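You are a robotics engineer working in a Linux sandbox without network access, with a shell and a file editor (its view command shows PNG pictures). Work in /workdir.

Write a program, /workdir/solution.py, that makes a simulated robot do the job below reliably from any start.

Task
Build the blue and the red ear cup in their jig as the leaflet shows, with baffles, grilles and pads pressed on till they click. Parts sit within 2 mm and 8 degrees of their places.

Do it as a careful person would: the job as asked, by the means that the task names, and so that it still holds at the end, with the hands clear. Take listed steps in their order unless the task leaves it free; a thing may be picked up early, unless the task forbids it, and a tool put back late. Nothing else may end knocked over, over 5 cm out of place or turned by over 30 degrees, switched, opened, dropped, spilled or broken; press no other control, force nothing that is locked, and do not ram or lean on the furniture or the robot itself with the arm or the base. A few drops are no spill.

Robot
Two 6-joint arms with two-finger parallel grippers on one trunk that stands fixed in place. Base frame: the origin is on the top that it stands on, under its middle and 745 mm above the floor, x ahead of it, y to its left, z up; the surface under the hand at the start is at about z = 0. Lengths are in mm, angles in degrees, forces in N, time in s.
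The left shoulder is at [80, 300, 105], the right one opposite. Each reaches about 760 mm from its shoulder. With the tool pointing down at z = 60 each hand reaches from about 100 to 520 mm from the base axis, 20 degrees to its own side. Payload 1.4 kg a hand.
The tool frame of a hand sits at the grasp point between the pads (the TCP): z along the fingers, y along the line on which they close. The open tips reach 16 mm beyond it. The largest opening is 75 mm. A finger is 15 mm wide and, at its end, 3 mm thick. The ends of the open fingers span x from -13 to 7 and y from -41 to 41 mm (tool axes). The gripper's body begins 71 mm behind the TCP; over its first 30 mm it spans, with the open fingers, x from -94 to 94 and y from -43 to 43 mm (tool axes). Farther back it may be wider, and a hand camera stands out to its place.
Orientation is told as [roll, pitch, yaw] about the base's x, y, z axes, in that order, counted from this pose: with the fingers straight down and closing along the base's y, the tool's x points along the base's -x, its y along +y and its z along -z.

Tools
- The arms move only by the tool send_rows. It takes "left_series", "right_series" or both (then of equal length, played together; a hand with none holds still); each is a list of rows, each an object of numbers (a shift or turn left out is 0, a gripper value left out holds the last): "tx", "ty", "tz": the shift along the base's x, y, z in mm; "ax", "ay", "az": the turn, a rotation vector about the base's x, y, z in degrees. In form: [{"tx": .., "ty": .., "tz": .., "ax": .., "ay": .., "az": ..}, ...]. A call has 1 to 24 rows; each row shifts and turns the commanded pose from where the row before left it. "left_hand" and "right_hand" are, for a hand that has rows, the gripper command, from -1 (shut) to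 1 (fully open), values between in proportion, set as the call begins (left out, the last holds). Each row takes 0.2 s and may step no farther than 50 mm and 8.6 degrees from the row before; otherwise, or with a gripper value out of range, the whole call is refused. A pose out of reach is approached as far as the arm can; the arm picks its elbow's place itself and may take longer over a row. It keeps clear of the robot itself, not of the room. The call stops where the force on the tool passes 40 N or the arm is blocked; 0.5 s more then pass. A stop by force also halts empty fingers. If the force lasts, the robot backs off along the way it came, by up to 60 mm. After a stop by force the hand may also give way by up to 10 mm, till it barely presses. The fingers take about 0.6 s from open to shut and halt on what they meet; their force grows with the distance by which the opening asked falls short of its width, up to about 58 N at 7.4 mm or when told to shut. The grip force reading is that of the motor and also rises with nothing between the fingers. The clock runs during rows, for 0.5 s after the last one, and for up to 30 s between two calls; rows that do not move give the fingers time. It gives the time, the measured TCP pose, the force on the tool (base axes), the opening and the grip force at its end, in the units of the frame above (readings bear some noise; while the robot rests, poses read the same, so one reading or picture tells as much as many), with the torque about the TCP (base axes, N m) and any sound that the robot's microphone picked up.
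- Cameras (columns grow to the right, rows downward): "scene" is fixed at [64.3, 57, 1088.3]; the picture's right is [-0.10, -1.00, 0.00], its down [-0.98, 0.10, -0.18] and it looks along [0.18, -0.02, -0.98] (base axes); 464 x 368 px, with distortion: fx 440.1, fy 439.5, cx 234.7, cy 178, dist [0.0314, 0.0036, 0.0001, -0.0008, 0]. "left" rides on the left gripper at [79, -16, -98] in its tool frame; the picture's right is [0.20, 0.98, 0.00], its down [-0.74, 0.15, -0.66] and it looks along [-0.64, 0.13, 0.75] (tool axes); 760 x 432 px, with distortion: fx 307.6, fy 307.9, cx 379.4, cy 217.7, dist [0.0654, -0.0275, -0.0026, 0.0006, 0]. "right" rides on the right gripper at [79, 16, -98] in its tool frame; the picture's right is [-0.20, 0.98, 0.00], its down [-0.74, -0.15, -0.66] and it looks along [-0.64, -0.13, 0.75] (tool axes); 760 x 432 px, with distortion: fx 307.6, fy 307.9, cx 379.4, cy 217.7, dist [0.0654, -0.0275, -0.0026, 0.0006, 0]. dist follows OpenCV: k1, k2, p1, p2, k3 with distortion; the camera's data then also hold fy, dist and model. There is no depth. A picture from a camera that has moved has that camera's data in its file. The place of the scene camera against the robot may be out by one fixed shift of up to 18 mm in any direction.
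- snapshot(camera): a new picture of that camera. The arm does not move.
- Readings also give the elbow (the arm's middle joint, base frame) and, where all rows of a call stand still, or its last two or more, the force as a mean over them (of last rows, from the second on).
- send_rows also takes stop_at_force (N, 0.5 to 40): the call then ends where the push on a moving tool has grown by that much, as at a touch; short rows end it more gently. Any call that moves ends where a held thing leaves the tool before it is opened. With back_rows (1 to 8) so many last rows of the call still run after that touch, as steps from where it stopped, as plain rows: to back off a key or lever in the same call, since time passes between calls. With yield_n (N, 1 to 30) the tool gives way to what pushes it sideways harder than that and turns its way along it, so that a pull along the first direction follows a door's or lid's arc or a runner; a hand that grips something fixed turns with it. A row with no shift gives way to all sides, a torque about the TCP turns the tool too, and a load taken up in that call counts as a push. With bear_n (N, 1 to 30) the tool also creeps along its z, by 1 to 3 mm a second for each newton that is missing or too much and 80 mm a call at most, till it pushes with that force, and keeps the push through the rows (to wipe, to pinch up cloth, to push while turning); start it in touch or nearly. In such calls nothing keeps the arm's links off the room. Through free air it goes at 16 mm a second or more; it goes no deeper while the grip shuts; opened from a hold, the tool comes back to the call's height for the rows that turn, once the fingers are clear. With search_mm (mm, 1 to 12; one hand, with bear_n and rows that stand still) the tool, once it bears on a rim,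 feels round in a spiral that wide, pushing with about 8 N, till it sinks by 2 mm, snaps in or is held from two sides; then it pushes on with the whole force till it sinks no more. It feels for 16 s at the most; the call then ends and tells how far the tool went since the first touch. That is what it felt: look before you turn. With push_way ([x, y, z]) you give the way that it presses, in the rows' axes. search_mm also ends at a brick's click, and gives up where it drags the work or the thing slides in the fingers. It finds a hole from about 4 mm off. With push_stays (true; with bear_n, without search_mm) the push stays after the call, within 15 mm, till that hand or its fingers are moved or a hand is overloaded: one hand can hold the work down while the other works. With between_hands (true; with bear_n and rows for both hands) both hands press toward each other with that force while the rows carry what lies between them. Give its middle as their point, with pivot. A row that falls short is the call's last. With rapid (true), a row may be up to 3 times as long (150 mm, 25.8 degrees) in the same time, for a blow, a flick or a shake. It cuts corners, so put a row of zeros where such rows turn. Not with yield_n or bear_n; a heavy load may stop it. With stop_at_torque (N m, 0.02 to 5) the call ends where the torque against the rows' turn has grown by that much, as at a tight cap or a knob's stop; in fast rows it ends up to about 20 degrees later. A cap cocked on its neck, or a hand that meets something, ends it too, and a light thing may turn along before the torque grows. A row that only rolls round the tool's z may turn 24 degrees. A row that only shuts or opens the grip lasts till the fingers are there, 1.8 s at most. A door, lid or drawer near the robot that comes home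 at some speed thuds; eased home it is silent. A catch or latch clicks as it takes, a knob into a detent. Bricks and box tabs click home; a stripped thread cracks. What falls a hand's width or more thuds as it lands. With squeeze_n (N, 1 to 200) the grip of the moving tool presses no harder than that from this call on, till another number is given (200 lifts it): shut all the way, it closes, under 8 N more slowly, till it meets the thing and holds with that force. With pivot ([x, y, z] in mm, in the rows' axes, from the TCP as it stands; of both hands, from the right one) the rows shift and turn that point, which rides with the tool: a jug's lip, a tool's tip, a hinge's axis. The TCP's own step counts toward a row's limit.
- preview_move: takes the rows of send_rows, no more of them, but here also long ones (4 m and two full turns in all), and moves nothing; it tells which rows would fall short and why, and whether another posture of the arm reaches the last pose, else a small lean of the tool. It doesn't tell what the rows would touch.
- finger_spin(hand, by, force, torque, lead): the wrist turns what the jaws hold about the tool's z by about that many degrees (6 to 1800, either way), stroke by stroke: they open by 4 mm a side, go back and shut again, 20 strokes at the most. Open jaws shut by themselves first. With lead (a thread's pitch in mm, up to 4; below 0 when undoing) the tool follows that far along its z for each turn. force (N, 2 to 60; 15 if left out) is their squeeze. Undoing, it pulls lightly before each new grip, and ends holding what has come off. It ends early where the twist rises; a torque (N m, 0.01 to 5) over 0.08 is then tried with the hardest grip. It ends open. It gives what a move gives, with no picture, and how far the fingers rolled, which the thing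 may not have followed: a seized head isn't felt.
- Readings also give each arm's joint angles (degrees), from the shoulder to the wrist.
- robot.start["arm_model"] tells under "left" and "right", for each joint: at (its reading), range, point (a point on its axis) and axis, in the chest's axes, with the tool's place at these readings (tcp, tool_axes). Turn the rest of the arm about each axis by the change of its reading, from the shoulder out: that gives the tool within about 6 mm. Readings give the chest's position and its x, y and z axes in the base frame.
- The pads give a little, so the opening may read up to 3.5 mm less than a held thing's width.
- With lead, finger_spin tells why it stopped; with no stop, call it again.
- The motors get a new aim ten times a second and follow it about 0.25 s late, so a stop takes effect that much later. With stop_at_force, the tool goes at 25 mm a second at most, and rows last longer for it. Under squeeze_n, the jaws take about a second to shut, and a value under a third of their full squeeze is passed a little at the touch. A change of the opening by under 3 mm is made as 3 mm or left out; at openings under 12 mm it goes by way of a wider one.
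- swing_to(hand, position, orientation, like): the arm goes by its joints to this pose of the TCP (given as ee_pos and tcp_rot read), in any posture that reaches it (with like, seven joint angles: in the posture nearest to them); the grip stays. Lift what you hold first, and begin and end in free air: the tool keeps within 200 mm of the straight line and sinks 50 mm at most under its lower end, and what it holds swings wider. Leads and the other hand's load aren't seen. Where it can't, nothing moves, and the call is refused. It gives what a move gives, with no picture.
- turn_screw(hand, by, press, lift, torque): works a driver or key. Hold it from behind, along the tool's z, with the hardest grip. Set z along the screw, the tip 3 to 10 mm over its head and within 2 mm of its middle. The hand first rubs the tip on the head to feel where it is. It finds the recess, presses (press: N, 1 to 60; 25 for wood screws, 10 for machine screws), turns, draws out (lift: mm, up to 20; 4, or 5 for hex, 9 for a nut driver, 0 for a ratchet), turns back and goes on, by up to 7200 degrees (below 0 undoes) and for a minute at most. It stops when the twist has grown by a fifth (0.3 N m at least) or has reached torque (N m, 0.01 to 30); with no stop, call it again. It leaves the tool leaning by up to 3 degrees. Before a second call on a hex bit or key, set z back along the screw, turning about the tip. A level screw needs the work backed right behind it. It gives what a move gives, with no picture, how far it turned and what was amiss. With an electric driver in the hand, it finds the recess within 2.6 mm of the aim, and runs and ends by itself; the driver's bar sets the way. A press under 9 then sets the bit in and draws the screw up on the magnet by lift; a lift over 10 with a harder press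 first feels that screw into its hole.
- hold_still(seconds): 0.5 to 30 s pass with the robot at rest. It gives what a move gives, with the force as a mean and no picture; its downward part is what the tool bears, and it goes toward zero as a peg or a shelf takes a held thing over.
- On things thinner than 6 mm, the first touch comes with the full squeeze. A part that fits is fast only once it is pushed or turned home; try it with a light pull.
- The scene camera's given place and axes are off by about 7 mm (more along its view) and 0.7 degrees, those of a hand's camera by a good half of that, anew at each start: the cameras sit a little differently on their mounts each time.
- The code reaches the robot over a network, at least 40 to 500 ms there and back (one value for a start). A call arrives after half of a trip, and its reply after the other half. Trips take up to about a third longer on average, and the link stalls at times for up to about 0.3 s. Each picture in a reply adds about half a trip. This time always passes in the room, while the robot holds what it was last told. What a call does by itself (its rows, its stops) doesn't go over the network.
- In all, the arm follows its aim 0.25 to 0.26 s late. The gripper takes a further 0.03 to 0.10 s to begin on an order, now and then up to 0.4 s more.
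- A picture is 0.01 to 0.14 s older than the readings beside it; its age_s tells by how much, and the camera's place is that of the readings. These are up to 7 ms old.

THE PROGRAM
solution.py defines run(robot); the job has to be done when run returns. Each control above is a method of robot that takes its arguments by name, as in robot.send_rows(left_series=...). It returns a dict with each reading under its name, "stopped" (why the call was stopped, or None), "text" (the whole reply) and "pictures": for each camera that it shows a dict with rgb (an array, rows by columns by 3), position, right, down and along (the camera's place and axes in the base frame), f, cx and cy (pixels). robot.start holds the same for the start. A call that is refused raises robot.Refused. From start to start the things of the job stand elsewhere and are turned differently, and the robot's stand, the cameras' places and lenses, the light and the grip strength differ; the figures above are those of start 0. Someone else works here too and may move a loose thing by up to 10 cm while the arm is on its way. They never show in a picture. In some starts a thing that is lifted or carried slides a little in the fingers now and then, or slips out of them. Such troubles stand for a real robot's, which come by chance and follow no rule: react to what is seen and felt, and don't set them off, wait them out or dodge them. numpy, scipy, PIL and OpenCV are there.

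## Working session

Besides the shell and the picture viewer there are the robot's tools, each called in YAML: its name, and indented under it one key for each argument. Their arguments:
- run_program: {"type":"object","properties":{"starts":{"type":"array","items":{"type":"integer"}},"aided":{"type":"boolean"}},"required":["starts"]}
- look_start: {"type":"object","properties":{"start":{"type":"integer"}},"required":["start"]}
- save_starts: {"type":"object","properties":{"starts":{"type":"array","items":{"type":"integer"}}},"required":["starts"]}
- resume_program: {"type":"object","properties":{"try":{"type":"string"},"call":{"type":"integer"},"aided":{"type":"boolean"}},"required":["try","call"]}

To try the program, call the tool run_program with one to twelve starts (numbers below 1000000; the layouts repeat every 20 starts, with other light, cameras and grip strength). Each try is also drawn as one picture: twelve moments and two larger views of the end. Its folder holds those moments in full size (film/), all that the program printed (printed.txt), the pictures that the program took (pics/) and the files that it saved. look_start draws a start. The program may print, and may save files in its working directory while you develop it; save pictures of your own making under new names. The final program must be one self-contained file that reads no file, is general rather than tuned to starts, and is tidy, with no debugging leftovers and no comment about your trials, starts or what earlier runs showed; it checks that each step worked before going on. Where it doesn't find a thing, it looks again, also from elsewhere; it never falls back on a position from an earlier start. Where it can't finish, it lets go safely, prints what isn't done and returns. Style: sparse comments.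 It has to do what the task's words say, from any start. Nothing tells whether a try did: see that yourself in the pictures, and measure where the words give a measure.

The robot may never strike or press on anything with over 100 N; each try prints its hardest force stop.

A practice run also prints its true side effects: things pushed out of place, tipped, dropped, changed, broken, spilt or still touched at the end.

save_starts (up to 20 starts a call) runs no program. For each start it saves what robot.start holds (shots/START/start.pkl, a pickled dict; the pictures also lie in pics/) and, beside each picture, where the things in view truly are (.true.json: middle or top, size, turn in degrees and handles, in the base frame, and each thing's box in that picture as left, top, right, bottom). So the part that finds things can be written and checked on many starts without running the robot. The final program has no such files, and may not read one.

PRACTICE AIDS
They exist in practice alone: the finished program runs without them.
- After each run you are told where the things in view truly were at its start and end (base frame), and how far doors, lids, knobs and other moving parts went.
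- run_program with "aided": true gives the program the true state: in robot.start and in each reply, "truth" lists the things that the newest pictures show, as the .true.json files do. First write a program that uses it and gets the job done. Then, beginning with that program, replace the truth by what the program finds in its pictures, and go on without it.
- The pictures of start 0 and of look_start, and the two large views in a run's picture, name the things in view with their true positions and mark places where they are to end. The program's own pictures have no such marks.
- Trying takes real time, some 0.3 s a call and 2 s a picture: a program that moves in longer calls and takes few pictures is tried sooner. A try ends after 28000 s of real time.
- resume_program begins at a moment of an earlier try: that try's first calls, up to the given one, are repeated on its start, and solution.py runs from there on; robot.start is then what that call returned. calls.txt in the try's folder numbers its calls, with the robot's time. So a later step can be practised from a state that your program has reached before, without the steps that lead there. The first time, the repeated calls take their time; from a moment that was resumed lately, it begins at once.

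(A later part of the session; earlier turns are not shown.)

View /tmp/a.png

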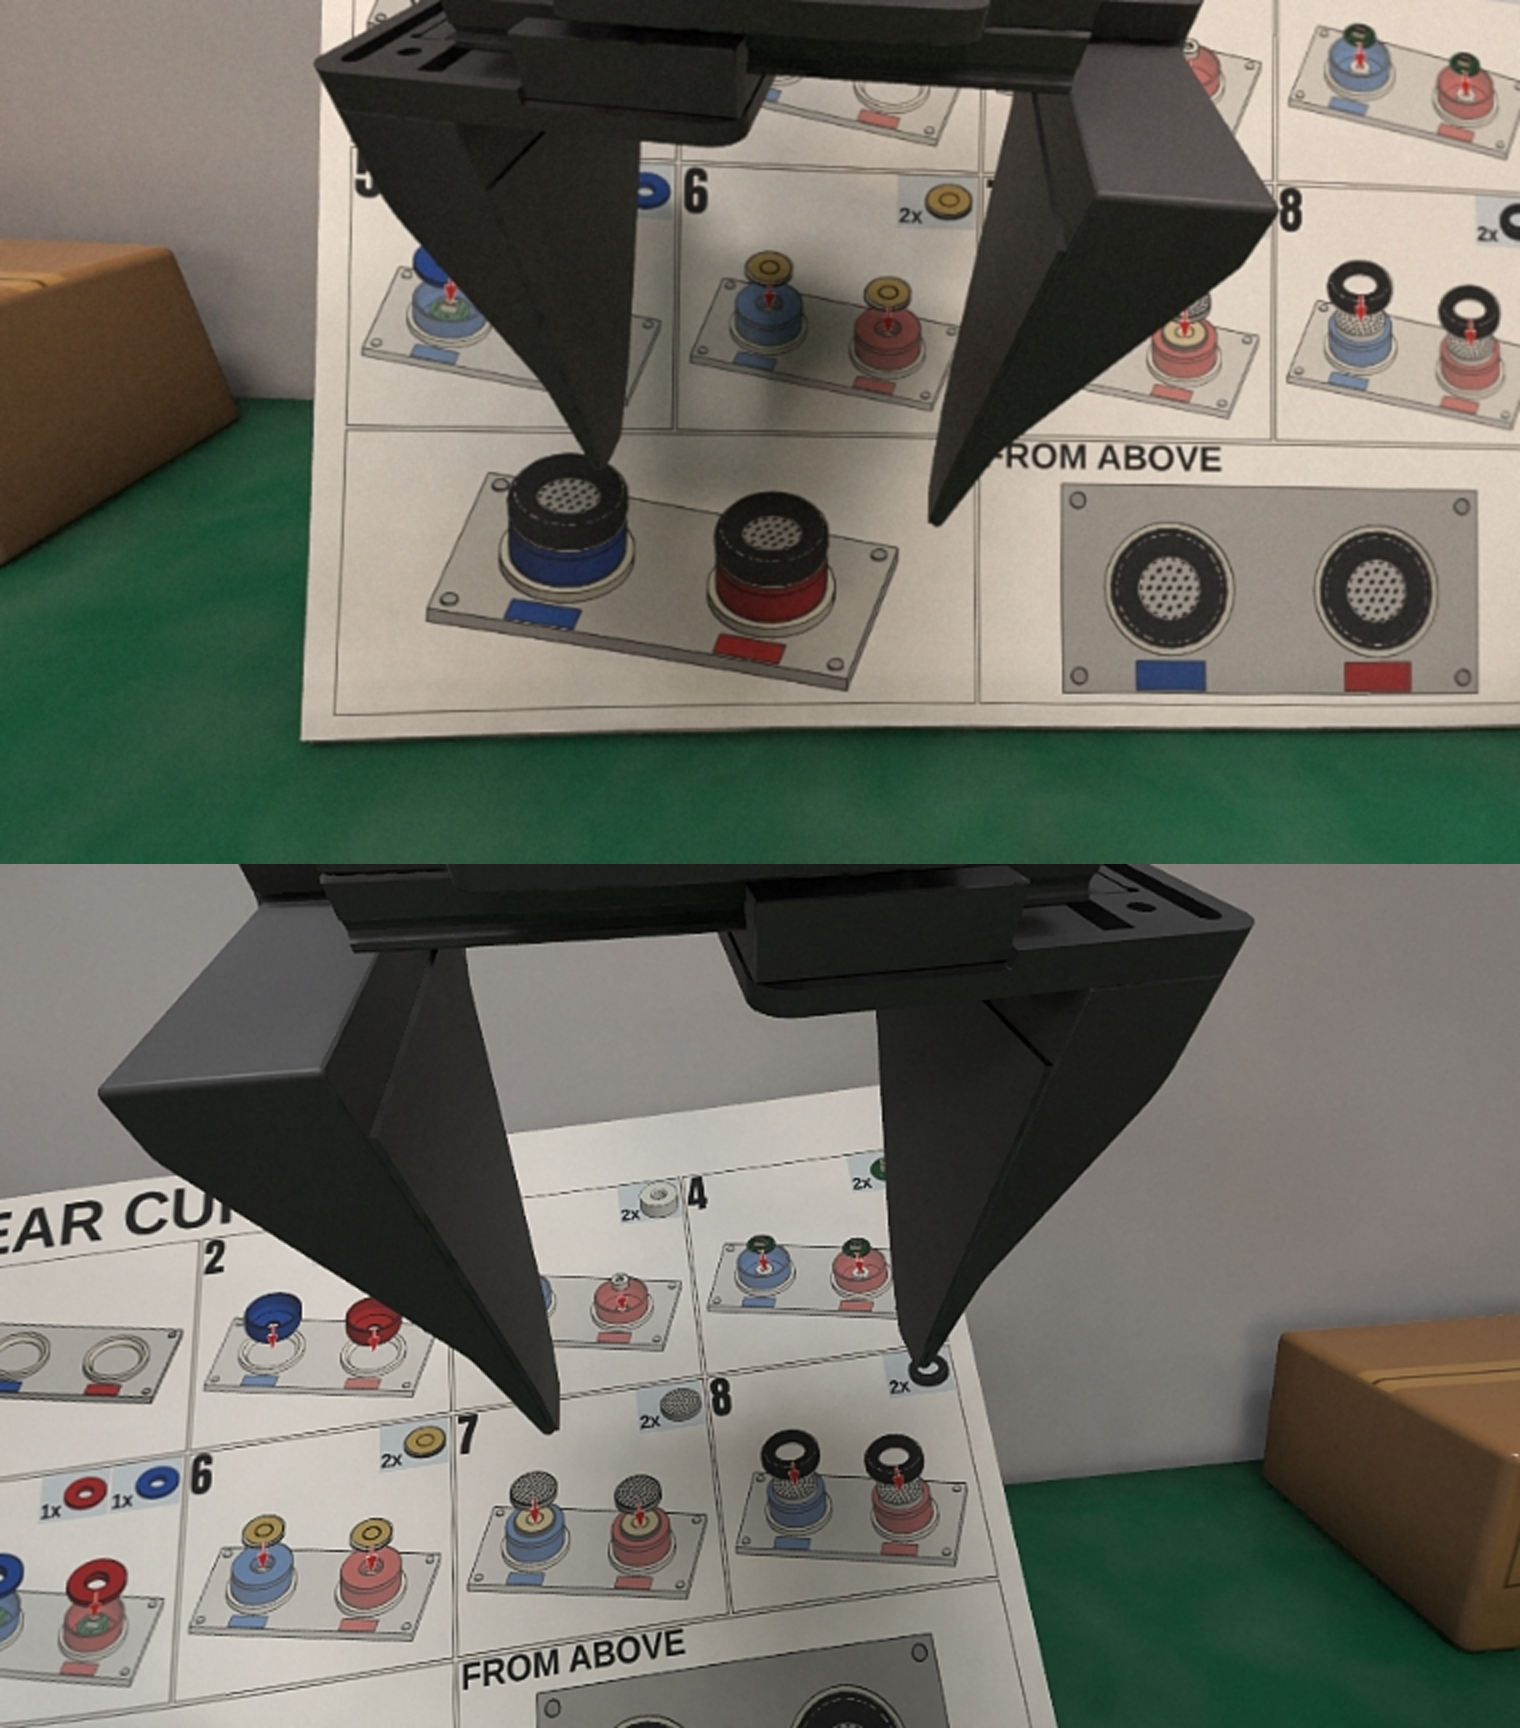

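View /tmp/b.png

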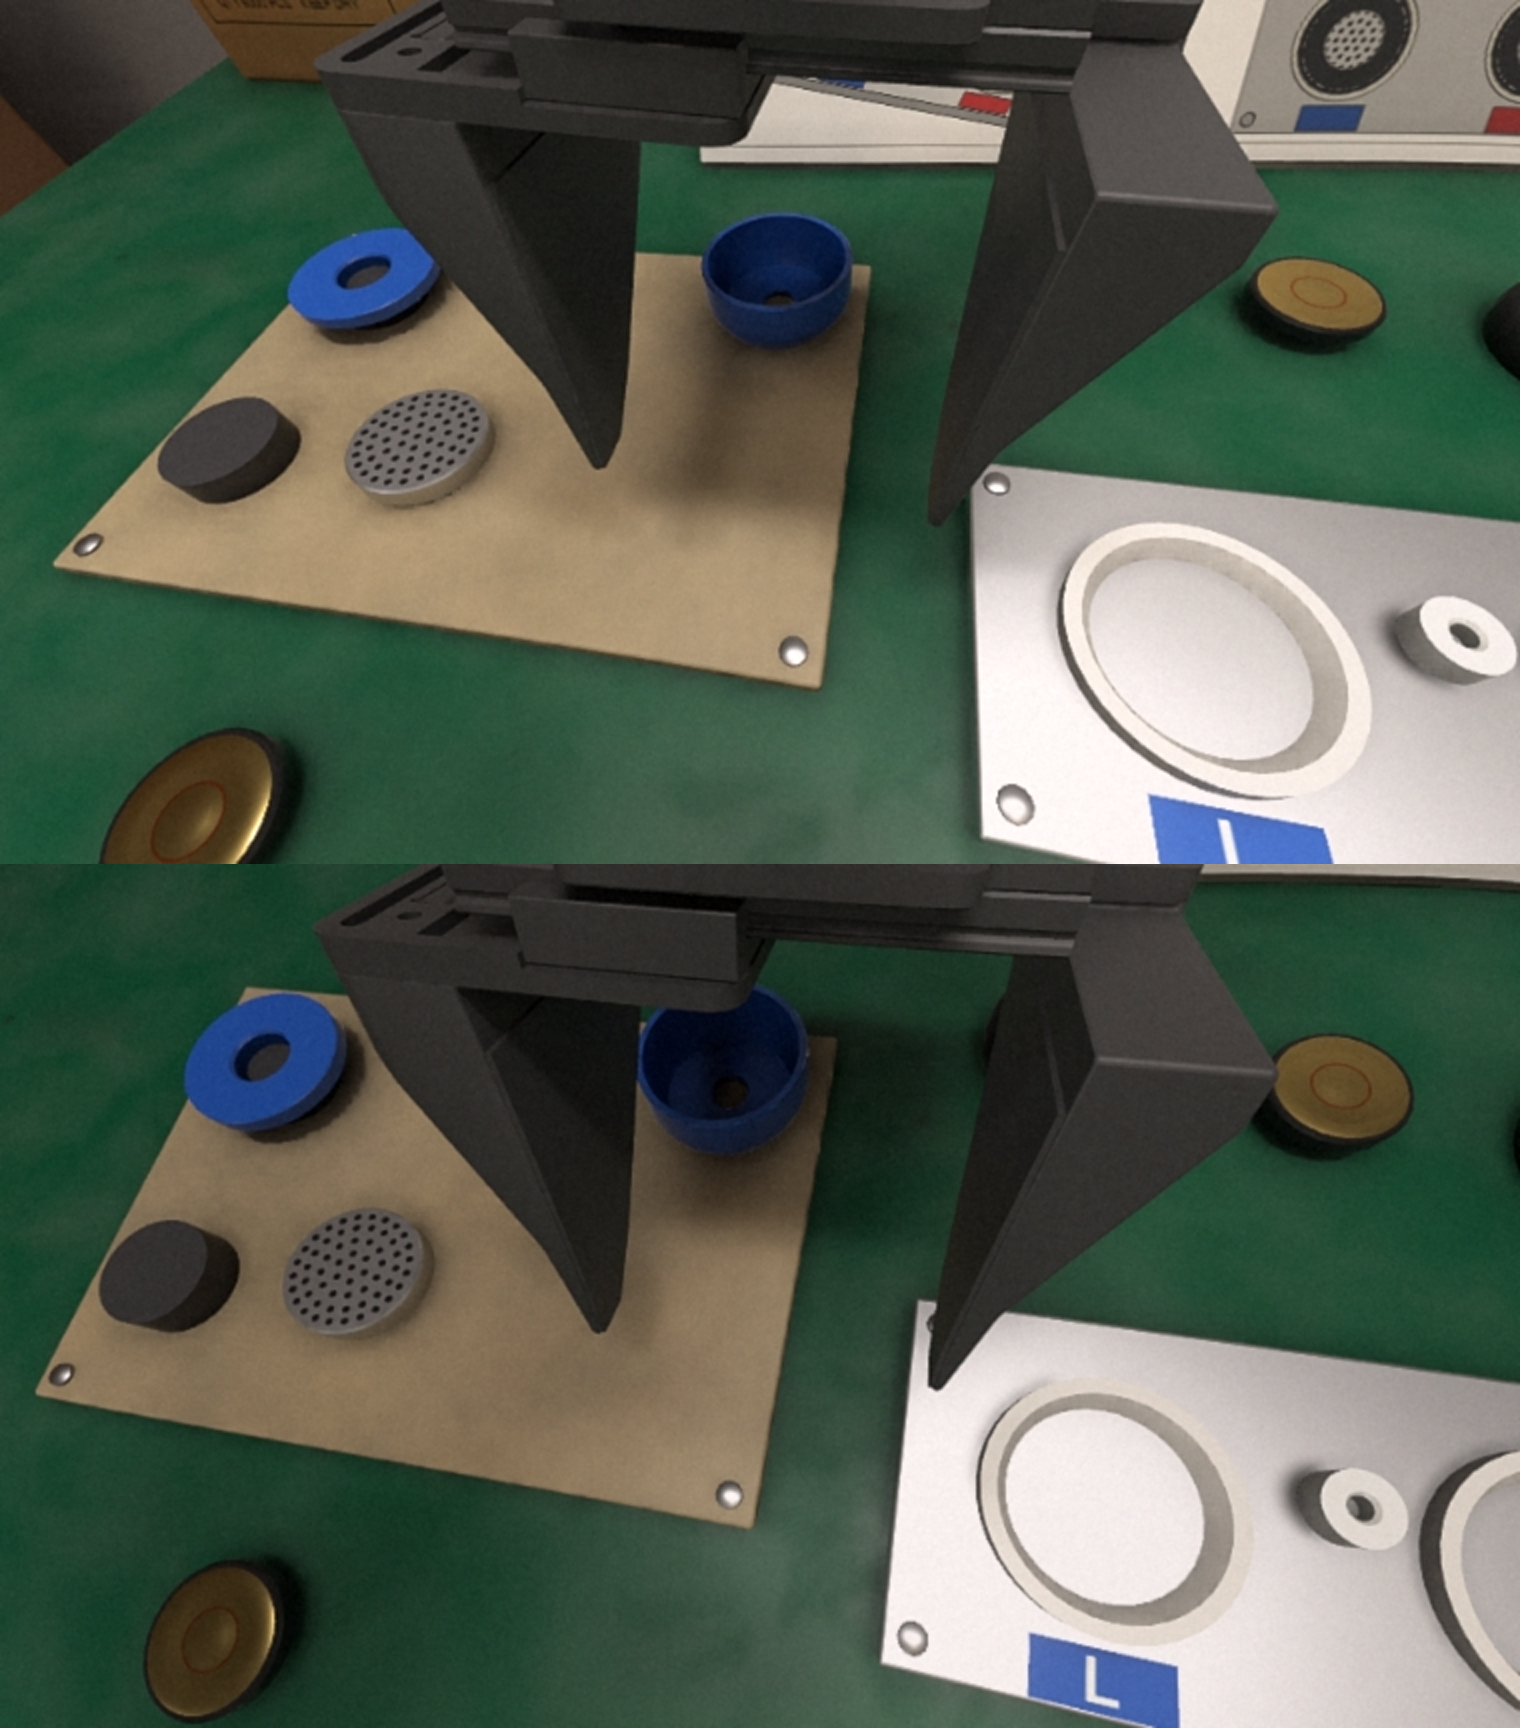

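```bash
mkdir -p /workdir/dev; cd /workdir/dev; cat > kin.py <<'E'
import numpy as np, cv2, pickle
from scipy.spatial.transform import Rotation as Rot
D0=np.diag([-1.,1,-1])
def Rm(rpy): return Rot.from_euler('xyz',rpy,degrees=True).as_matrix()@D0
def rpy(R): return Rot.from_matrix(R@D0).as_euler('xyz',degrees=True)
def expm(v): return cv2.Rodrigues(np.asarray(v,float))[0]
def logm(R): return Rot.from_matrix(R).as_rotvec()
J=[0,1,3,4,5,6]
class Kin:
    def __init__(s,start,h):
        m=start['arm_model'][h]; c=np.array([0,0,105.])
        s.q0=np.array(m['at'])[J]; s.lim=np.array(m['range'])[J]
        s.pt=np.array(m['point'])[J]+c; s.ax=np.array(m['axis'])[J]; s.ax/=np.linalg.norm(s.ax,axis=1)[:,None]
        s.p0=np.array(m['tcp'])+c
        u,_,v=np.linalg.svd(np.array(m['tool_axes']).T); s.R0=u@v
    def fk(s,q,jac=False):
        R=np.eye(3);t=np.zeros(3);A=[];P=[]
        for i in range(6):
            A.append(R@s.ax[i]);P.append(R@s.pt[i]+t)
            Ri=expm(s.ax[i]*np.radians(q[i]-s.q0[i]))
            t=t+R@(s.pt[i]-Ri@s.pt[i]);R=R@Ri
        p=R@s.p0+t
        if jac:
            A=np.array(A);P=np.array(P)
            return p,R@s.R0,np.vstack([np.cross(A,p-P).T,A.T]),P
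        return p,R@s.R0
    def ik(s,p,R,q=None):
        q=s.q0.copy() if q is None else np.array(q,float)
        for _ in range(60):
            p1,R1,Jm,_p=s.fk(q,True)
            e=np.r_[p-p1,200*logm(R@R1.T)]
            if np.abs(e).max()<1e-3: break
            Jm=Jm*np.r_[1,1,1,200,200,200][:,None]
            d=np.degrees(np.linalg.solve(Jm.T@Jm+np.eye(6),Jm.T@e))
            q=q+d*min(1,20/np.abs(d).max())
        ok=np.abs(e).max()<0.1
        return q,(min((q-s.lim[:,0]).min(),(s.lim[:,1]-q).min()) if ok else -99)
class Dev:
    def __init__(s,robot):
        s.robot=robot; s.r=robot.start; s.log=[]
        s.start=robot.start if 'arm_model' in robot.start else pickle.load(open('/workdir/shots/0/start.pkl','rb'))
        s.k={h:Kin(s.start,h) for h in('left','right')}
        s.cmd={h:(np.array(s.r[h+'_ee_pos']),Rm(s.r[h+'_tcp_rot'])) for h in s.k}
        s.shots=[]
    def q(s,h): return np.array(s.r[h+'_joint angles'])[J]
    def rows(s,h,rows,**kw):
        rr=[dict(zip(('tx','ty','tz','ax','ay','az'),map(float,x))) for x in rows]
        s.r=s.robot.send_rows(**{h+'_series':rr},**kw)
        p,R=s.cmd[h]
        for x in rows: p=p+x[:3]; R=expm(np.radians(x[3:]))@R
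        s.cmd[h]=(p,R)
        s.log.append(dict(h=h,cmd=s.cmd[h],r={k:v for k,v in s.r.items() if k not in('pictures','truth')}))
        ex=[l for l in s.r['text'].split('\n') if not l.startswith(('left_','right_','chest','time_s')) and 'joints allow' not in l]
        if ex: print('   !!',ex)
        return s.r
    def go(s,h,p,R,step=35,pr=True,hold=0,**kw):
        if np.shape(R)==(3,): R=Rm(R)
        p=np.array(p,float); p0,R0=s.cmd[h]
        q,m=s.k[h].ik(p,R,s.q(h))
        if m<1: print('UNREACH',p,rpy(R).round(),q.round()); return None
        rv=np.degrees(logm(R@R0.T)); d=p-p0
        n=int(max(1,np.ceil(np.linalg.norm(d)/step),np.ceil(np.linalg.norm(rv)/8)))
        r=s.rows(h,[np.r_[d,rv]/n]*n+[np.zeros(6)]*hold,**kw)
        if pr: print('GO',h,p.round(1),rpy(R).round(1),'->',r[h+'_ee_pos'],r[h+'_tcp_rot'],r[h+'_contact_force'],r[h+'_finger_gap'],r['time_s'],r['stopped'])
        return r
    def snap(s,h,tag=''):
        r=s.robot.snapshot(camera=h)
        s.shots.append(dict(h=h,tag=tag,pic=r['pictures'][h],r={k:v for k,v in s.r.items() if k not in('pictures','truth')},truth=r.get('truth'),cmd=s.cmd.get(h)))
        return r['pictures'][h]
    def save(s): pickle.dump(dict(log=s.log,shots=s.shots,start=s.start),open('data.pkl','wb'))
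E
python3 - <<'E'
from kin import *
st=pickle.load(open('../shots/0/start.pkl','rb'))
k=Kin(st,'left')
p,R=k.fk([8.0, 24.9, 68.1, 83.8, 89.2, 7.4]); print(p,rpy(R))
for pitch in (30,15,0,-15,-30,-45):
  print('pitch',pitch)
  for x in range(160,700,50):
    zs=[z for z in range(10,400,10) if k.ik(np.array([x,300,z]),Rm([0,pitch,0]))[1]>1]
    print('  r',x-60,(min(zs),max(zs)) if zs else None,end=';')
  print()
E
cd ..; cat > solution.py <<'E'
import sys; sys.path.insert(0,'/workdir/dev')
from kin import *
def run(robot):
    d=Dev(robot); h='left'
    d.go(h,[300,150,90],[0,0,-30])
    for i in range(3): d.rows(h,[np.zeros(6)])
    for ax in range(3):
        for sgn,n in ((1,8),(-1,16),(1,8)):
            for i in range(n):
                v=np.zeros(6); v[ax]=sgn*1.5
                d.rows(h,[v])
    d.save()
E
```

```text
[404.31068196 243.56584591 149.32560653] [-1.20773832 -3.07157756 -0.59096787]
pitch 30
  r 100 (10, 90);  r 150 (10, 90);  r 200 (10, 80);  r 250 (10, 50);  r 300 None;  r 350 None;  r 400 None;  r 450 None;  r 500 None;  r 550 None;  r 600 None;
pitch 15
  r 100 (10, 120);  r 150 (10, 120);  r 200 (10, 120);  r 250 (10, 110);  r 300 (10, 90);  r 350 (10, 50);  r 400 None;  r 450 None;  r 500 None;  r 550 None;  r 600 None;
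pitch 0
  r 100 (10, 140);  r 150 (10, 160);  r 200 (10, 170);  r 250 (10, 170);  r 300 (10, 160);  r 350 (10, 140);  r 400 (10, 100);  r 450 (10, 40);  r 500 None;  r 550 None;  r 600 None;
pitch -15
  r 100 (10, 170);  r 150 (10, 200);  r 200 (10, 220);  r 250 (10, 230);  r 300 (10, 230);  r 350 (10, 220);  r 400 (10, 190);  r 450 (10, 160);  r 500 (10, 90);  r 550 None;  r 600 None;
pitch -30
  r 100 (10, 210);  r 150 (10, 260);  r 200 (10, 280);  r 250 (10, 300);  r 300 (10, 300);  r 350 (10, 290);  r 400 (10, 280);  r 450 (10, 250);  r 500 (10, 200);  r 550 (10, 130);  r 600 (10, 10);
pitch -45
  r 100 (70, 280);  r 150 (10, 320);  r 200 (10, 350);  r 250 (10, 370);  r 300 (10, 370);  r 350 (10, 370);  r 400 (10, 350);  r 450 (10, 330);  r 500 (10, 290);  r 550 (10, 240);  r 600 (10, 170);
```

run_program:
  starts: [0]

```text
start 0: the program ran to its end; ended at 94 s after 100 calls; force stops 0; side effects: none; picture: runs/004_start0/film.png
truly, at the start (base frame, mm): cup shell middle [413.0, 142.0, 18.0], turned -28.0 degrees; lamp lens middle [306.0, -36.0, 13.0], turned -8.0 degrees; round lamp board middle [463.0, 285.0, 7.0], turned 18.0 degrees; speaker driver middle [220.0, 249.0, 6.0], turned 97.0 degrees; cup shell middle [524.0, -395.0, 12.0], turned 29.0 degrees; lamp lens middle [448.0, -256.0, 8.0], turned 19.0 degrees; round lamp board middle [423.0, -203.0, 13.0], turned -57.0 degrees; speaker driver middle [431.0, -46.0, 6.0], turned -120.0 degrees; baffle ring middle [399.0, 310.0, 18.0], turned -90.0 degrees; speaker grille middle [328.0, 250.0, 11.0], turned -102.0 degrees; ear pad middle [445.0, 28.0, 8.0], turned -92.0 degrees; baffle ring middle [399.0, -380.0, 18.0], turned -90.0 degrees; speaker grille middle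 [373.0, -276.0, 10.0], turned -75.0 degrees; ear pad middle [420.0, -128.0, 8.0], turned 64.0 degrees; small pad carton middle [657.0, 445.0, 50.0], turned -92.0 degrees; small driver carton middle [657.0, -505.0, 50.0], turned -95.0 degrees
truly, at the end (base frame, mm): cup shell middle [413.0, 142.0, 18.0], turned -28.0 degrees; lamp lens middle [306.0, -36.0, 13.0], turned -8.0 degrees; round lamp board middle [463.0, 285.0, 7.0], turned 18.0 degrees; speaker driver middle [220.0, 249.0, 6.0], turned 97.0 degrees; cup shell middle [524.0, -395.0, 12.0], turned 29.0 degrees; lamp lens middle [448.0, -256.0, 8.0], turned 19.0 degrees; round lamp board middle [423.0, -203.0, 13.0], turned -57.0 degrees; speaker driver middle [431.0, -46.0, 6.0], turned -120.0 degrees; baffle ring middle [399.0, 310.0, 18.0], turned -90.0 degrees; speaker grille middle [328.0, 250.0, 11.0], turned -102.0 degrees; ear pad middle [445.0, 28.0, 8.0], turned -92.0 degrees; baffle ring middle [399.0, -380.0, 18.0], turned -90.0 degrees; speaker grille middle [373.0, -276.0, 10.0], turned -75.0 degrees; ear pad middle [420.0, -128.0, 8.0], turned 64.0 degrees; small driver carton middle [657.0, -505.0, 50.0], turned -95.0 degrees; leaflet middle [620.0, -7.0, 133.0], turned -88.0 degrees
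GO left [300. 150.  90.] [  0.   0. -30.] -> [297.6, 148.8, 85.4] [-0.7, 1.5, -30.2] [4.9, -3.5, 1.7] 74.9 1.7 None
```

```bash
cd /workdir/dev; python3 - <<'E'
from kin import *
np.set_printoptions(precision=2,suppress=True,linewidth=200)
d=pickle.load(open('../runs/004_start0/data.pkl','rb'))
k=Kin(d['start'],'left')
for i,l in enumerate(d['log']):
    if i>36 and i%2: continue
    r=l['r']; qc,_=k.ik(*l['cmd']); q=np.array(r['left_joint angles'])[J]
    print(i,l['cmd'][0],np.array(r['left_ee_pos'])-l['cmd'][0],(q-qc),r['left_contact_force'])
E
```

```text
0 [300. 150.  90.] [-2.4 -1.2 -4.6] [ 0.06  1.27 -0.24  0.47 -0.8  -0.14] [4.9, -3.5, 1.7]
1 [300. 150.  90.] [-0.9 -1.9 -5. ] [ 0.16  1.27 -0.14  0.07 -0.5  -0.14] [5.0, -2.5, 1.8]
2 [300. 150.  90.] [-1.  -1.9 -5. ] [ 0.16  1.17 -0.14  0.07 -0.5  -0.14] [6.3, -4.1, 1.7]
3 [300. 150.  90.] [-1.  -1.9 -5. ] [ 0.16  1.17 -0.14  0.07 -0.5  -0.14] [5.5, -3.0, 1.3]
4 [301.5 150.   90. ] [-2.3 -1.3 -4.8] [ 0.2   0.89  0.2   0.01 -0.5  -0.  ] [2.5, -1.9, -0.4]
5 [303. 150.  90.] [-3.7 -0.8 -4.9] [ 0.23  0.61  0.54 -0.06 -0.5   0.13] [-0.2, -0.3, -2.1]
6 [304.5 150.   90. ] [-5.1 -0.4 -4.8] [ 0.37  0.34  0.99 -0.12 -0.5   0.17] [-0.9, -0.4, -2.2]
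7 [306. 150.  90.] [-5.1 -1.2 -4. ] [ 0.4   0.06  0.93 -0.19 -0.5   0.3 ] [-3.5, -0.1, -1.9]
8 [307.5 150.   90. ] [-5.4 -0.9 -3.3] [ 0.34 -0.22  1.08 -0.26 -0.5   0.34] [-3.9, 0.7, -2.6]
9 [309. 150.  90.] [-3.9 -2.1 -1.3] [ 0.47 -0.4   0.83 -0.43 -0.5   0.47] [-5.4, 1.5, -2.3]
10 [310.5 150.   90. ] [-4.5 -1.5 -0.6] [ 0.4  -0.68  1.08 -0.5  -0.5   0.4 ] [-6.8, 1.6, -2.3]
11 [312. 150.  90.] [-4.3 -2.5  0.6] [ 0.43 -0.96  0.94 -0.48 -0.5   0.43] [-5.8, 3.0, -3.2]
12 [310.5 150.   90. ] [-2.8 -2.7  0.8] [ 0.4  -0.58  0.48 -0.4  -0.5   0.3 ] [-4.6, 1.1, -0.4]
13 [309. 150.  90.] [-1.3 -2.9  0.9] [ 0.27 -0.3   0.13 -0.23 -0.5   0.17] [-0.9, 0.0, 0.6]
14 [307.5 150.   90. ] [ 0.2 -3.2  1.1] [ 0.14 -0.02 -0.22 -0.16 -0.5   0.14] [0.6, 0.0, 0.5]
15 [306. 150.  90.] [ 1.5 -3.5  1.2] [ 0.1   0.16 -0.57 -0.09 -0.5   0.  ] [1.6, -1.5, 1.9]
16 [304.5 150.   90. ] [ 2.7 -3.2  0.9] [-0.03  0.44 -0.81 -0.02 -0.5  -0.13] [2.6, -4.0, 1.3]
17 [303. 150.  90.] [ 2.7 -3.   0.3] [-0.07  0.71 -0.96  0.04 -0.5  -0.27] [4.4, -2.9, 1.3]
18 [301.5 150.   90. ] [ 2.6 -2.5 -1. ] [-0.1   0.99 -1.    0.21 -0.5  -0.3 ] [5.6, -2.2, 0.9]
19 [300. 150.  90.] [ 2.9 -2.1 -1.9] [-0.14  1.27 -1.04  0.27 -0.5  -0.44] [6.4, -3.2, 1.8]
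20 [298.5 150.   90. ] [ 2.  -1.1 -3.1] [-0.28  1.44 -0.87  0.33 -0.5  -0.58] [6.7, -2.7, 1.0]
21 [297. 150.  90.] [ 2.5 -0.8 -2.6] [-0.32  1.42 -0.91  0.39 -0.5  -0.52] [7.1, -2.6, 1.3]
22 [295.5 150.   90. ] [ 2.7 -1.  -2.4] [-0.36  1.49 -1.04  0.45 -0.5  -0.46] [6.3, -2.4, 1.0]
23 [294. 150.  90.] [ 1.7 -1.  -2.3] [-0.3   1.36 -0.97  0.51 -0.5  -0.4 ] [6.4, -3.1, 1.5]
24 [292.5 150.   90. ] [ 1.3 -0.2 -3.3] [-0.35  1.44 -0.8   0.47 -0.5  -0.45] [7.4, -2.7, 1.7]
25 [291. 150.  90.] [ 2.1  0.2 -2.6] [-0.49  1.41 -0.83  0.52 -0.5  -0.59] [6.0, -1.8, 1.4]
26 [289.5 150.   90. ] [ 1.3 -0.4 -2.1] [-0.34  1.28 -0.85  0.57 -0.5  -0.54] [6.6, -2.3, 1.7]
27 [288. 150.  90.] [ 1.6 -0.3 -1.9] [-0.38  1.25 -0.88  0.52 -0.5  -0.48] [6.8, -1.7, 1.2]
28 [289.5 150.   90. ] [-0.2 -0.5 -1.9] [-0.14  0.98 -0.55  0.57 -0.5  -0.34] [3.3, -0.7, -0.6]
29 [291. 150.  90.] [-1.6 -0.3 -2.1] [ 0.01  0.71 -0.13  0.42 -0.5  -0.19] [1.2, -0.8, -0.3]
30 [292.5 150.   90. ] [-3.  -0.1 -2.2] [ 0.05  0.44  0.2   0.37 -0.5  -0.05] [0.2, 0.6, 0.4]
31 [294. 150.  90.] [-4.3  0.2 -2.3] [ 0.1   0.16  0.53  0.31 -0.5   0.1 ] [-0.8, 0.5, -1.2]
32 [295.5 150.   90. ] [-5.3  1.  -2.4] [ 0.14 -0.11  0.86  0.25 -0.5   0.14] [-4.2, 1.4, -1.9]
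33 [297. 150.  90.] [-5.3  0.5 -1.2] [ 0.18 -0.38  0.89  0.09 -0.5   0.28] [-4.4, 1.8, -3.2]
34 [298.5 150.   90. ] [-6.3  0.2 -0.9] [ 0.32 -0.66  1.13  0.03 -0.5   0.42] [-5.4, 2.9, -3.0]
35 [300. 150.  90.] [-5.9 -0.9  0.5] [ 0.36 -0.83  1.06 -0.03 -0.5   0.46] [-5.3, 3.3, -2.9]
36 [300.  151.5  90. ] [-5.4 -1.9  0.5] [ 0.48 -0.66  0.75  0.01 -0.5   0.48] [-5.3, 1.0, -1.2]
38 [300.  154.5  90. ] [-4.2 -3.   0.4] [ 0.63 -0.43  0.34  0.08 -0.5   0.63] [-2.5, 0.0, -0.4]
40 [300.  157.5  90. ] [-2.8 -3.5  0.8] [ 0.59 -0.1  -0.06  0.15 -0.4   0.59] [-0.6, 0.0, 0.5]
42 [300.  160.5  90. ] [-1.6 -4.5  0.8] [ 0.65  0.23 -0.36  0.22 -0.4   0.65] [0.6, -2.3, 1.1]
44 [300.  160.5  90. ] [-1.5 -3.4  0.7] [ 0.45  0.23 -0.36  0.32 -0.4   0.35] [0.4, -1.5, 0.5]
46 [300.  157.5  90. ] [-1.6 -0.9  0.6] [-0.01 -0.1   0.04  0.15 -0.4  -0.11] [-2.3, 1.0, -1.6]
48 [300.  154.5  90. ] [-1.8  1.2  0.5] [-0.17 -0.43  0.34  0.08 -0.4  -0.47] [-3.3, 2.1, -0.8]
50 [300.  151.5  90. ] [-2.2  2.7  0.6] [-0.42 -0.66  0.75  0.01 -0.4  -0.62] [-3.5, 4.4, -2.6]
52 [300.  148.5  90. ] [-2.4  2.8  1.3] [-0.46 -0.91  0.87 -0.07 -0.4  -0.56] [-4.0, 4.3, -2.3]
54 [300.  145.5  90. ] [-3.   2.3  0.4] [-0.21 -0.85  1.   -0.15 -0.4  -0.41] [-5.0, 4.4, -2.5]
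56 [300.  142.5  90. ] [-2.6  3.4 -0.1] [-0.44 -0.9   1.13 -0.23 -0.5  -0.65] [-5.4, 4.9, -1.9]
58 [300.  139.5  90. ] [-2.1  2.4  0.7] [-0.38 -0.96  0.97 -0.32 -0.5  -0.58] [-4.3, 4.6, -1.8]
60 [300.  139.5  90. ] [-1.9  0.1  1.1] [-0.08 -0.66  0.57 -0.22 -0.5  -0.18] [-5.3, 3.4, -2.6]
62 [300.  142.5  90. ] [-1.  -1.9  1.1] [ 0.16 -0.4   0.13 -0.13 -0.4   0.15] [-1.2, 0.8, -0.7]
64 [300.  145.5  90. ] [-0.7 -4.3  1.2] [ 0.49 -0.05 -0.3  -0.05 -0.4   0.59] [0.8, -1.0, 0.1]
66 [300.  148.5  90. ] [ 0.1 -5.8  1.4] [ 0.64  0.29 -0.73  0.03 -0.4   0.54] [2.4, -2.8, 0.9]
68 [300.  150.   91.5] [-0.2 -4.4 -1. ] [ 0.46  0.51 -0.34 -0.16 -0.4   0.46] [1.6, -3.5, 0.5]
70 [300.  150.   94.5] [-1.4 -3.2 -3.4] [ 0.46  0.58  0.25 -0.43 -0.4   0.36] [-1.0, -1.9, -0.7]
72 [300.  150.   97.5] [-3.4 -1.9 -6. ] [ 0.36  0.55  0.85 -0.5  -0.4   0.36] [-2.6, 0.4, -3.0]
74 [300.  150.  100.5] [-3.1 -1.7 -5.8] [ 0.36  0.61  0.66 -0.37 -0.4   0.36] [-2.4, -0.7, -3.4]
76 [300.  150.  100.5] [-3.5 -1.6 -5. ] [ 0.36  0.61  0.56 -0.17 -0.4   0.36] [0.2, -1.8, -1.8]
78 [300.  150.   97.5] [-3.1 -1.8 -2.1] [ 0.36  0.55  0.05  0.4  -0.4   0.36] [0.7, -1.9, 0.1]
80 [300.  150.   94.5] [-2.  -2.3  0.3] [ 0.36  0.48 -0.55  0.67 -0.4   0.36] [0.9, -1.8, 0.5]
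82 [300.  150.   91.5] [-0.7 -3.   2.1] [ 0.36  0.41 -0.94  0.74 -0.4   0.36] [2.3, -2.7, 2.0]
84 [300.  150.   88.5] [-0.7 -3.   1.7] [ 0.26  0.32 -0.73  0.6  -0.4   0.26] [3.2, -2.9, 1.9]
86 [300.  150.   85.5] [-0.7 -2.9  2.5] [ 0.26  0.23 -0.9   0.67 -0.4   0.26] [1.3, -3.1, 2.6]
88 [300.  150.   82.5] [-0.9 -3.   2.3] [ 0.36  0.13 -0.67  0.64 -0.4   0.36] [3.2, -3.0, 2.2]
90 [300.  150.   79.5] [-0.2 -3.1  3.4] [ 0.36  0.02 -0.93  0.6  -0.4   0.36] [0.8, -1.8, 2.1]
92 [300.  150.   79.5] [-0.  -3.2  2. ] [ 0.26  0.02 -0.63  0.3  -0.4   0.26] [0.7, -1.3, 0.8]
94 [300.  150.   82.5] [-0.3 -3.1 -0.9] [ 0.26  0.13 -0.07 -0.26 -0.4   0.26] [-0.9, 0.2, -1.3]
96 [300.  150.   85.5] [-1.4 -2.2 -3.2] [ 0.26  0.23  0.5  -0.53 -0.4   0.26] [-0.2, 0.4, -2.3]
98 [300.  150.   88.5] [-3.2 -0.8 -5.7] [ 0.26  0.32  1.07 -0.6  -0.4   0.26] [-2.9, 1.3, -4.0]
```

```bash
cd /workdir; cat > solution.py <<'E'
import sys; sys.path.insert(0,'/workdir/dev')
from kin import *
def run(robot):
    d=Dev(robot)
    def look(h,xy,tag,pitches=(5,-15,-35),z=55,back=0):
        s=1 if h=='left' else -1
        v=np.array(xy,float)-[60,300*s]; yaw=np.degrees(np.arctan2(v[1],v[0])); u=v/np.linalg.norm(v)
        for pt in pitches:
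            b={5:5,-15:-5,-35:-10}.get(pt,0)+back
            p=np.r_[np.array(xy)-u*b,z]
            if d.go(h,p,[0,pt,yaw],pr=False) is not None: d.snap(h,tag)
        d.go(h,np.r_[np.array(xy)-u*15,90],[0,-10,yaw],pr=False)
    look('left',(399,310),'baffle')
    look('left',(463,285),'board')
    look('left',(413,142),'shell',z=62)
    look('left',(328,250),'grille',(5,-15,-30))
    look('left',(220,249),'driver',(5,-15,-25))
    look('left',(306,-36),'lens')
    look('left',(300,20),'jigL')
    look('left',(445,28),'pad',(-5,-15,-35))
    for p,r in (([500,70,170],[0,-40,-10]),([520,20,200],[0,-35,-10]),([540,-10,220],[0,-35,-20]),([520,130,200],[0,-35,0])):
        if d.go('left',p,r,hand=None) if False else d.go('left',p,r): d.snap('left','leaf')
    d.go('left',[380,300,120],[0,0,0])
    look('right',(423,-203),'board')
    look('right',(448,-256),'lens')
    look('right',(431,-46),'driver')
    look('right',(399,-380),'baffle')
    d.go('right',[450,-150,150],[0,-30,10])
    for p,r in (([520,-160,200],[0,-35,10]),([545,-130,230],[0,-35,10]),([545,-60,235],[0,-35,10]),([545,-60,255],[0,-40,10]),([545,-140,255],[0,-40,10])):
        if d.go('right',p,r): d.snap('right','leaf')
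    d.save()
E
```

```text
(no output)
```

run_program:
  starts: [0]

```text
start 0: the program ran to its end; ended at 89 s after 90 calls; force stops 0; side effects: none; picture: runs/005_start0/film.png
truly, at the start (base frame, mm): cup shell middle [413.0, 142.0, 18.0], turned -28.0 degrees; lamp lens middle [306.0, -36.0, 13.0], turned -8.0 degrees; round lamp board middle [463.0, 285.0, 7.0], turned 18.0 degrees; speaker driver middle [220.0, 249.0, 6.0], turned 97.0 degrees; cup shell middle [524.0, -395.0, 12.0], turned 29.0 degrees; lamp lens middle [448.0, -256.0, 8.0], turned 19.0 degrees; round lamp board middle [423.0, -203.0, 13.0], turned -57.0 degrees; speaker driver middle [431.0, -46.0, 6.0], turned -120.0 degrees; baffle ring middle [399.0, 310.0, 18.0], turned -90.0 degrees; speaker grille middle [328.0, 250.0, 11.0], turned -102.0 degrees; ear pad middle [445.0, 28.0, 8.0], turned -92.0 degrees; baffle ring middle [399.0, -380.0, 18.0], turned -90.0 degrees; speaker grille middle [373.0, -276.0, 10.0], turned -75.0 degrees; ear pad middle [420.0, -128.0, 8.0], turned 64.0 degrees; small pad carton middle [657.0, 445.0, 50.0], turned -92.0 degrees; small driver carton middle [657.0, -505.0, 50.0], turned -95.0 degrees
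truly, at the end (base frame, mm): cup shell middle [417.0, 141.0, 18.0], turned -31.0 degrees; lamp lens middle [306.0, -36.0, 13.0], turned -8.0 degrees; round lamp board middle [463.0, 285.0, 7.0], turned 18.0 degrees; speaker driver middle [220.0, 249.0, 6.0], turned 97.0 degrees; lamp lens middle [448.0, -256.0, 8.0], turned 19.0 degrees; round lamp board middle [423.0, -203.0, 13.0], turned -57.0 degrees; speaker driver middle [431.0, -46.0, 6.0], turned -120.0 degrees; baffle ring middle [399.0, 310.0, 18.0], turned -90.0 degrees; speaker grille middle [328.0, 250.0, 11.0], turned -102.0 degrees; ear pad middle [445.0, 28.0, 8.0], turned -92.0 degrees; speaker grille middle [373.0, -276.0, 10.0], turned -75.0 degrees; ear pad middle [420.0, -128.0, 8.0], turned 64.0 degrees; leaflet middle [620.0, -7.0, 133.0], turned -88.0 degrees; small pad carton middle [657.0, 445.0, 50.0], turned -92.0 degrees; small driver carton middle [657.0, -505.0, 50.0], turned -95.0 degrees
   !! ["left hand out of reach, approached as far as the arm can: row 3 (row 3: the arm would meet the robot's body; short by 3.0 mm and 6.0 degrees)"]
   !! ["left hand out of reach, approached as far as the arm can: row 1 (row 1: the arm would meet the robot's body; short by 3.0 mm and 5.0 degrees)"]
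   !! ['left hand out of reach, approached as far as the arm can: row 7 (row 7: joint 4 at its end (1 is at the shoulder); short by 16.0 mm and 2.0 degrees)']
   !! ['left hand out of reach, approached as far as the arm can: row 5 (row 5: joint 4 at its end (1 is at the shoulder); short by 7.0 mm and 1.0 degrees)']
GO left [500.  70. 170.] [  0. -40. -10.] -> [463.2, 145.9, 172.6] [-6.0, -26.0, -2.0] [6.8, -2.9, 3.7] 74.9 54.4 None
UNREACH [520.  20. 200.] [  0. -35. -10.] [ 34.  45.  30.  72. 103.  20.]
UNREACH [540. -10. 220.] [ -0. -35. -20.] [34. 45. 30. 71. 98. 12.]
GO left [520. 130. 200.] [  0. -35.   0.] -> [496.1, 204.5, 212.7] [-6.9, -26.1, 9.5] [-7.1, 2.5, -6.1] 74.9 55.9 None
   !! ['left hand out of reach, approached as far as the arm can: row 6 (row 6: joint 4 at its end (1 is at the shoulder); short by 21.0 mm and 4.0 degrees)']
GO left [380. 300. 120.] [0. 0. 0.] -> [399.4, 341.0, 136.0] [-1.0, -0.1, 9.9] [7.1, 0.4, 0.7] 74.9 58.2 None
UNREACH [426.87428217 -48.82461544  55.        ] [ 0.  5. 34.] [ 34.  69.  13. 102.  90.  -0.]
GO right [ 450. -150.  150.] [  0. -30.  10.] -> [445.1, -150.1, 148.4] [0.5, -29.0, 10.8] [-5.8, -2.6, -4.3] 74.9 87.1 None
GO right [ 520. -160.  200.] [ -0. -35.  10.] -> [521.8, -159.6, 208.2] [0.3, -36.6, 9.2] [-9.6, -3.2, -6.3] 74.9 88.5 None
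UNREACH [ 545. -130.  230.] [ -0. -35.  10.] [21. 47. 17. 81. 96.  9.]
UNREACH [545. -60. 235.] [ -0. -35.  10.] [ 28.  49.  17.  81. 100.  15.]
UNREACH [545. -60. 255.] [ -0. -40.  10.] [ 29.  46.  17.  78. 102.  15.]
UNREACH [ 545. -140.  255.] [ -0. -40.  10.] [20. 37. 31. 72. 96.  7.]
```

```bash
cd /workdir/dev; cat > /tmp/v.py <<'E'
import sys; sys.path.insert(0,'/workdir/dev')
from kin import *
d=pickle.load(open('../runs/005_start0/data.pkl','rb'))
T=[]
for i,s in enumerate(d['shots']):
    print(i,s['h'],s['tag'],s['r'][s['h']+'_ee_pos'],s['r'][s['h']+'_tcp_rot'])
P={('left','baffle'):(399,310,18),('left','board'):(463,285,7),('left','shell'):(413,142,18),('left','grille'):(328,250,11),('left','driver'):(220,249,6),('left','lens'):(306,-36,13),('left','pad'):(445,28,8),('right','board'):(423,-203,13),('right','lens'):(448,-256,8),('right','driver'):(431,-46,6),('right','baffle'):(399,-380,18)}
for i,s in enumerate(d['shots']):
    if (s['h'],s['tag']) not in P: continue
    p=s['pic']; v=np.array(P[s['h'],s['tag']])-p['position']; z=v@p['along']
    u=p['cx']+p['f']*(v@p['right'])/z; w=p['cy']+p['f']*(v@p['down'])/z
    n=int(p['f']/z*(60 if s['tag'] in('lens','board') else 90))
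    c=cv2.getRectSubPix(p['rgb'][:,:,::-1].copy(),(n,n),(u,w))[::-1,::-1]
    c=cv2.resize(c,(300,300),interpolation=cv2.INTER_CUBIC)
    c=(255*(c/255.)**0.7).astype(np.uint8)
    cv2.putText(c,str(i),(5,20),0,0.7,(0,255,255),2); T.append(c)
while len(T)%6: T.append(T[0]*0)
cv2.imwrite('/tmp/a.png',np.vstack([np.hstack(T[i:i+6]) for i in range(0,len(T),6)]))
E
python3 /tmp/v.py
```

```text
0 left baffle [393.2, 307.6, 62.7] [-0.5, 4.8, 1.9]
1 left baffle [396.1, 308.1, 52.9] [-0.4, -12.0, 2.0]
2 left baffle [406.0, 308.1, 51.6] [-0.4, -32.6, 2.0]
3 left board [465.1, 285.1, 51.9] [-0.4, 2.5, -1.5]
4 left board [461.4, 285.4, 53.1] [-0.3, -12.1, -1.4]
5 left board [464.7, 285.4, 45.6] [-0.3, -31.2, -1.3]
6 left shell [410.6, 142.2, 62.9] [-0.2, 3.7, -23.3]
7 left shell [417.4, 139.5, 57.2] [0.1, -13.3, -23.6]
8 left shell [413.7, 140.4, 53.4] [0.3, -31.3, -23.7]
9 left grille [324.8, 247.5, 52.2] [-0.1, 5.5, -11.0]
10 left grille [326.2, 247.8, 55.0] [0.2, -12.4, -10.8]
11 left grille [320.1, 249.9, 52.8] [0.3, -27.1, -10.5]
12 left driver [217.2, 250.6, 54.2] [-0.4, 5.1, -16.8]
13 left driver [222.8, 249.5, 57.4] [0.0, -8.6, -16.9]
14 left driver [223.7, 249.2, 56.7] [0.0, -8.8, -16.9]
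15 left lens [283.7, 38.8, 60.9] [0.3, 13.0, -42.8]
16 left lens [283.1, 39.1, 59.5] [-1.7, -1.8, -43.8]
17 left lens [281.6, 39.4, 58.5] [-5.0, -19.7, -43.3]
18 left jigL [275.2, 95.1, 64.7] [0.0, 14.2, -39.9]
19 left jigL [274.6, 97.7, 63.0] [-1.4, -0.8, -39.5]
20 left jigL [276.4, 93.9, 60.8] [-5.0, -20.1, -39.0]
21 left pad [433.0, 93.7, 57.8] [-1.5, 0.3, -26.8]
22 left pad [412.9, 104.5, 63.3] [-1.6, -1.7, -26.5]
23 left pad [413.0, 103.6, 56.8] [-4.8, -19.7, -25.5]
24 left leaf [463.2, 145.9, 172.6] [-6.0, -26.0, -2.0]
25 left leaf [496.1, 204.5, 212.7] [-6.9, -26.1, 9.5]
26 right board [412.4, -204.4, 55.8] [0.4, 5.4, 14.7]
27 right board [420.8, -202.4, 51.3] [0.3, -12.3, 14.7]
28 right board [424.2, -201.5, 48.0] [0.5, -31.7, 14.6]
29 right lens [443.7, -256.5, 55.7] [-0.1, 3.9, 6.3]
30 right lens [445.3, -255.7, 51.4] [0.0, -12.2, 6.3]
31 right lens [449.9, -255.1, 46.7] [0.2, -31.5, 6.2]
32 right driver [430.2, -46.8, 58.3] [0.5, -14.8, 34.0]
33 right driver [431.2, -45.1, 46.0] [0.7, -31.5, 33.9]
34 right baffle [393.1, -377.7, 56.0] [0.1, 4.4, -13.8]
35 right baffle [397.4, -379.6, 52.1] [0.2, -12.4, -13.8]
36 right baffle [401.6, -380.3, 50.2] [0.1, -31.9, -13.5]
37 right leaf [521.8, -159.6, 208.2] [0.3, -36.6, 9.2]
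```

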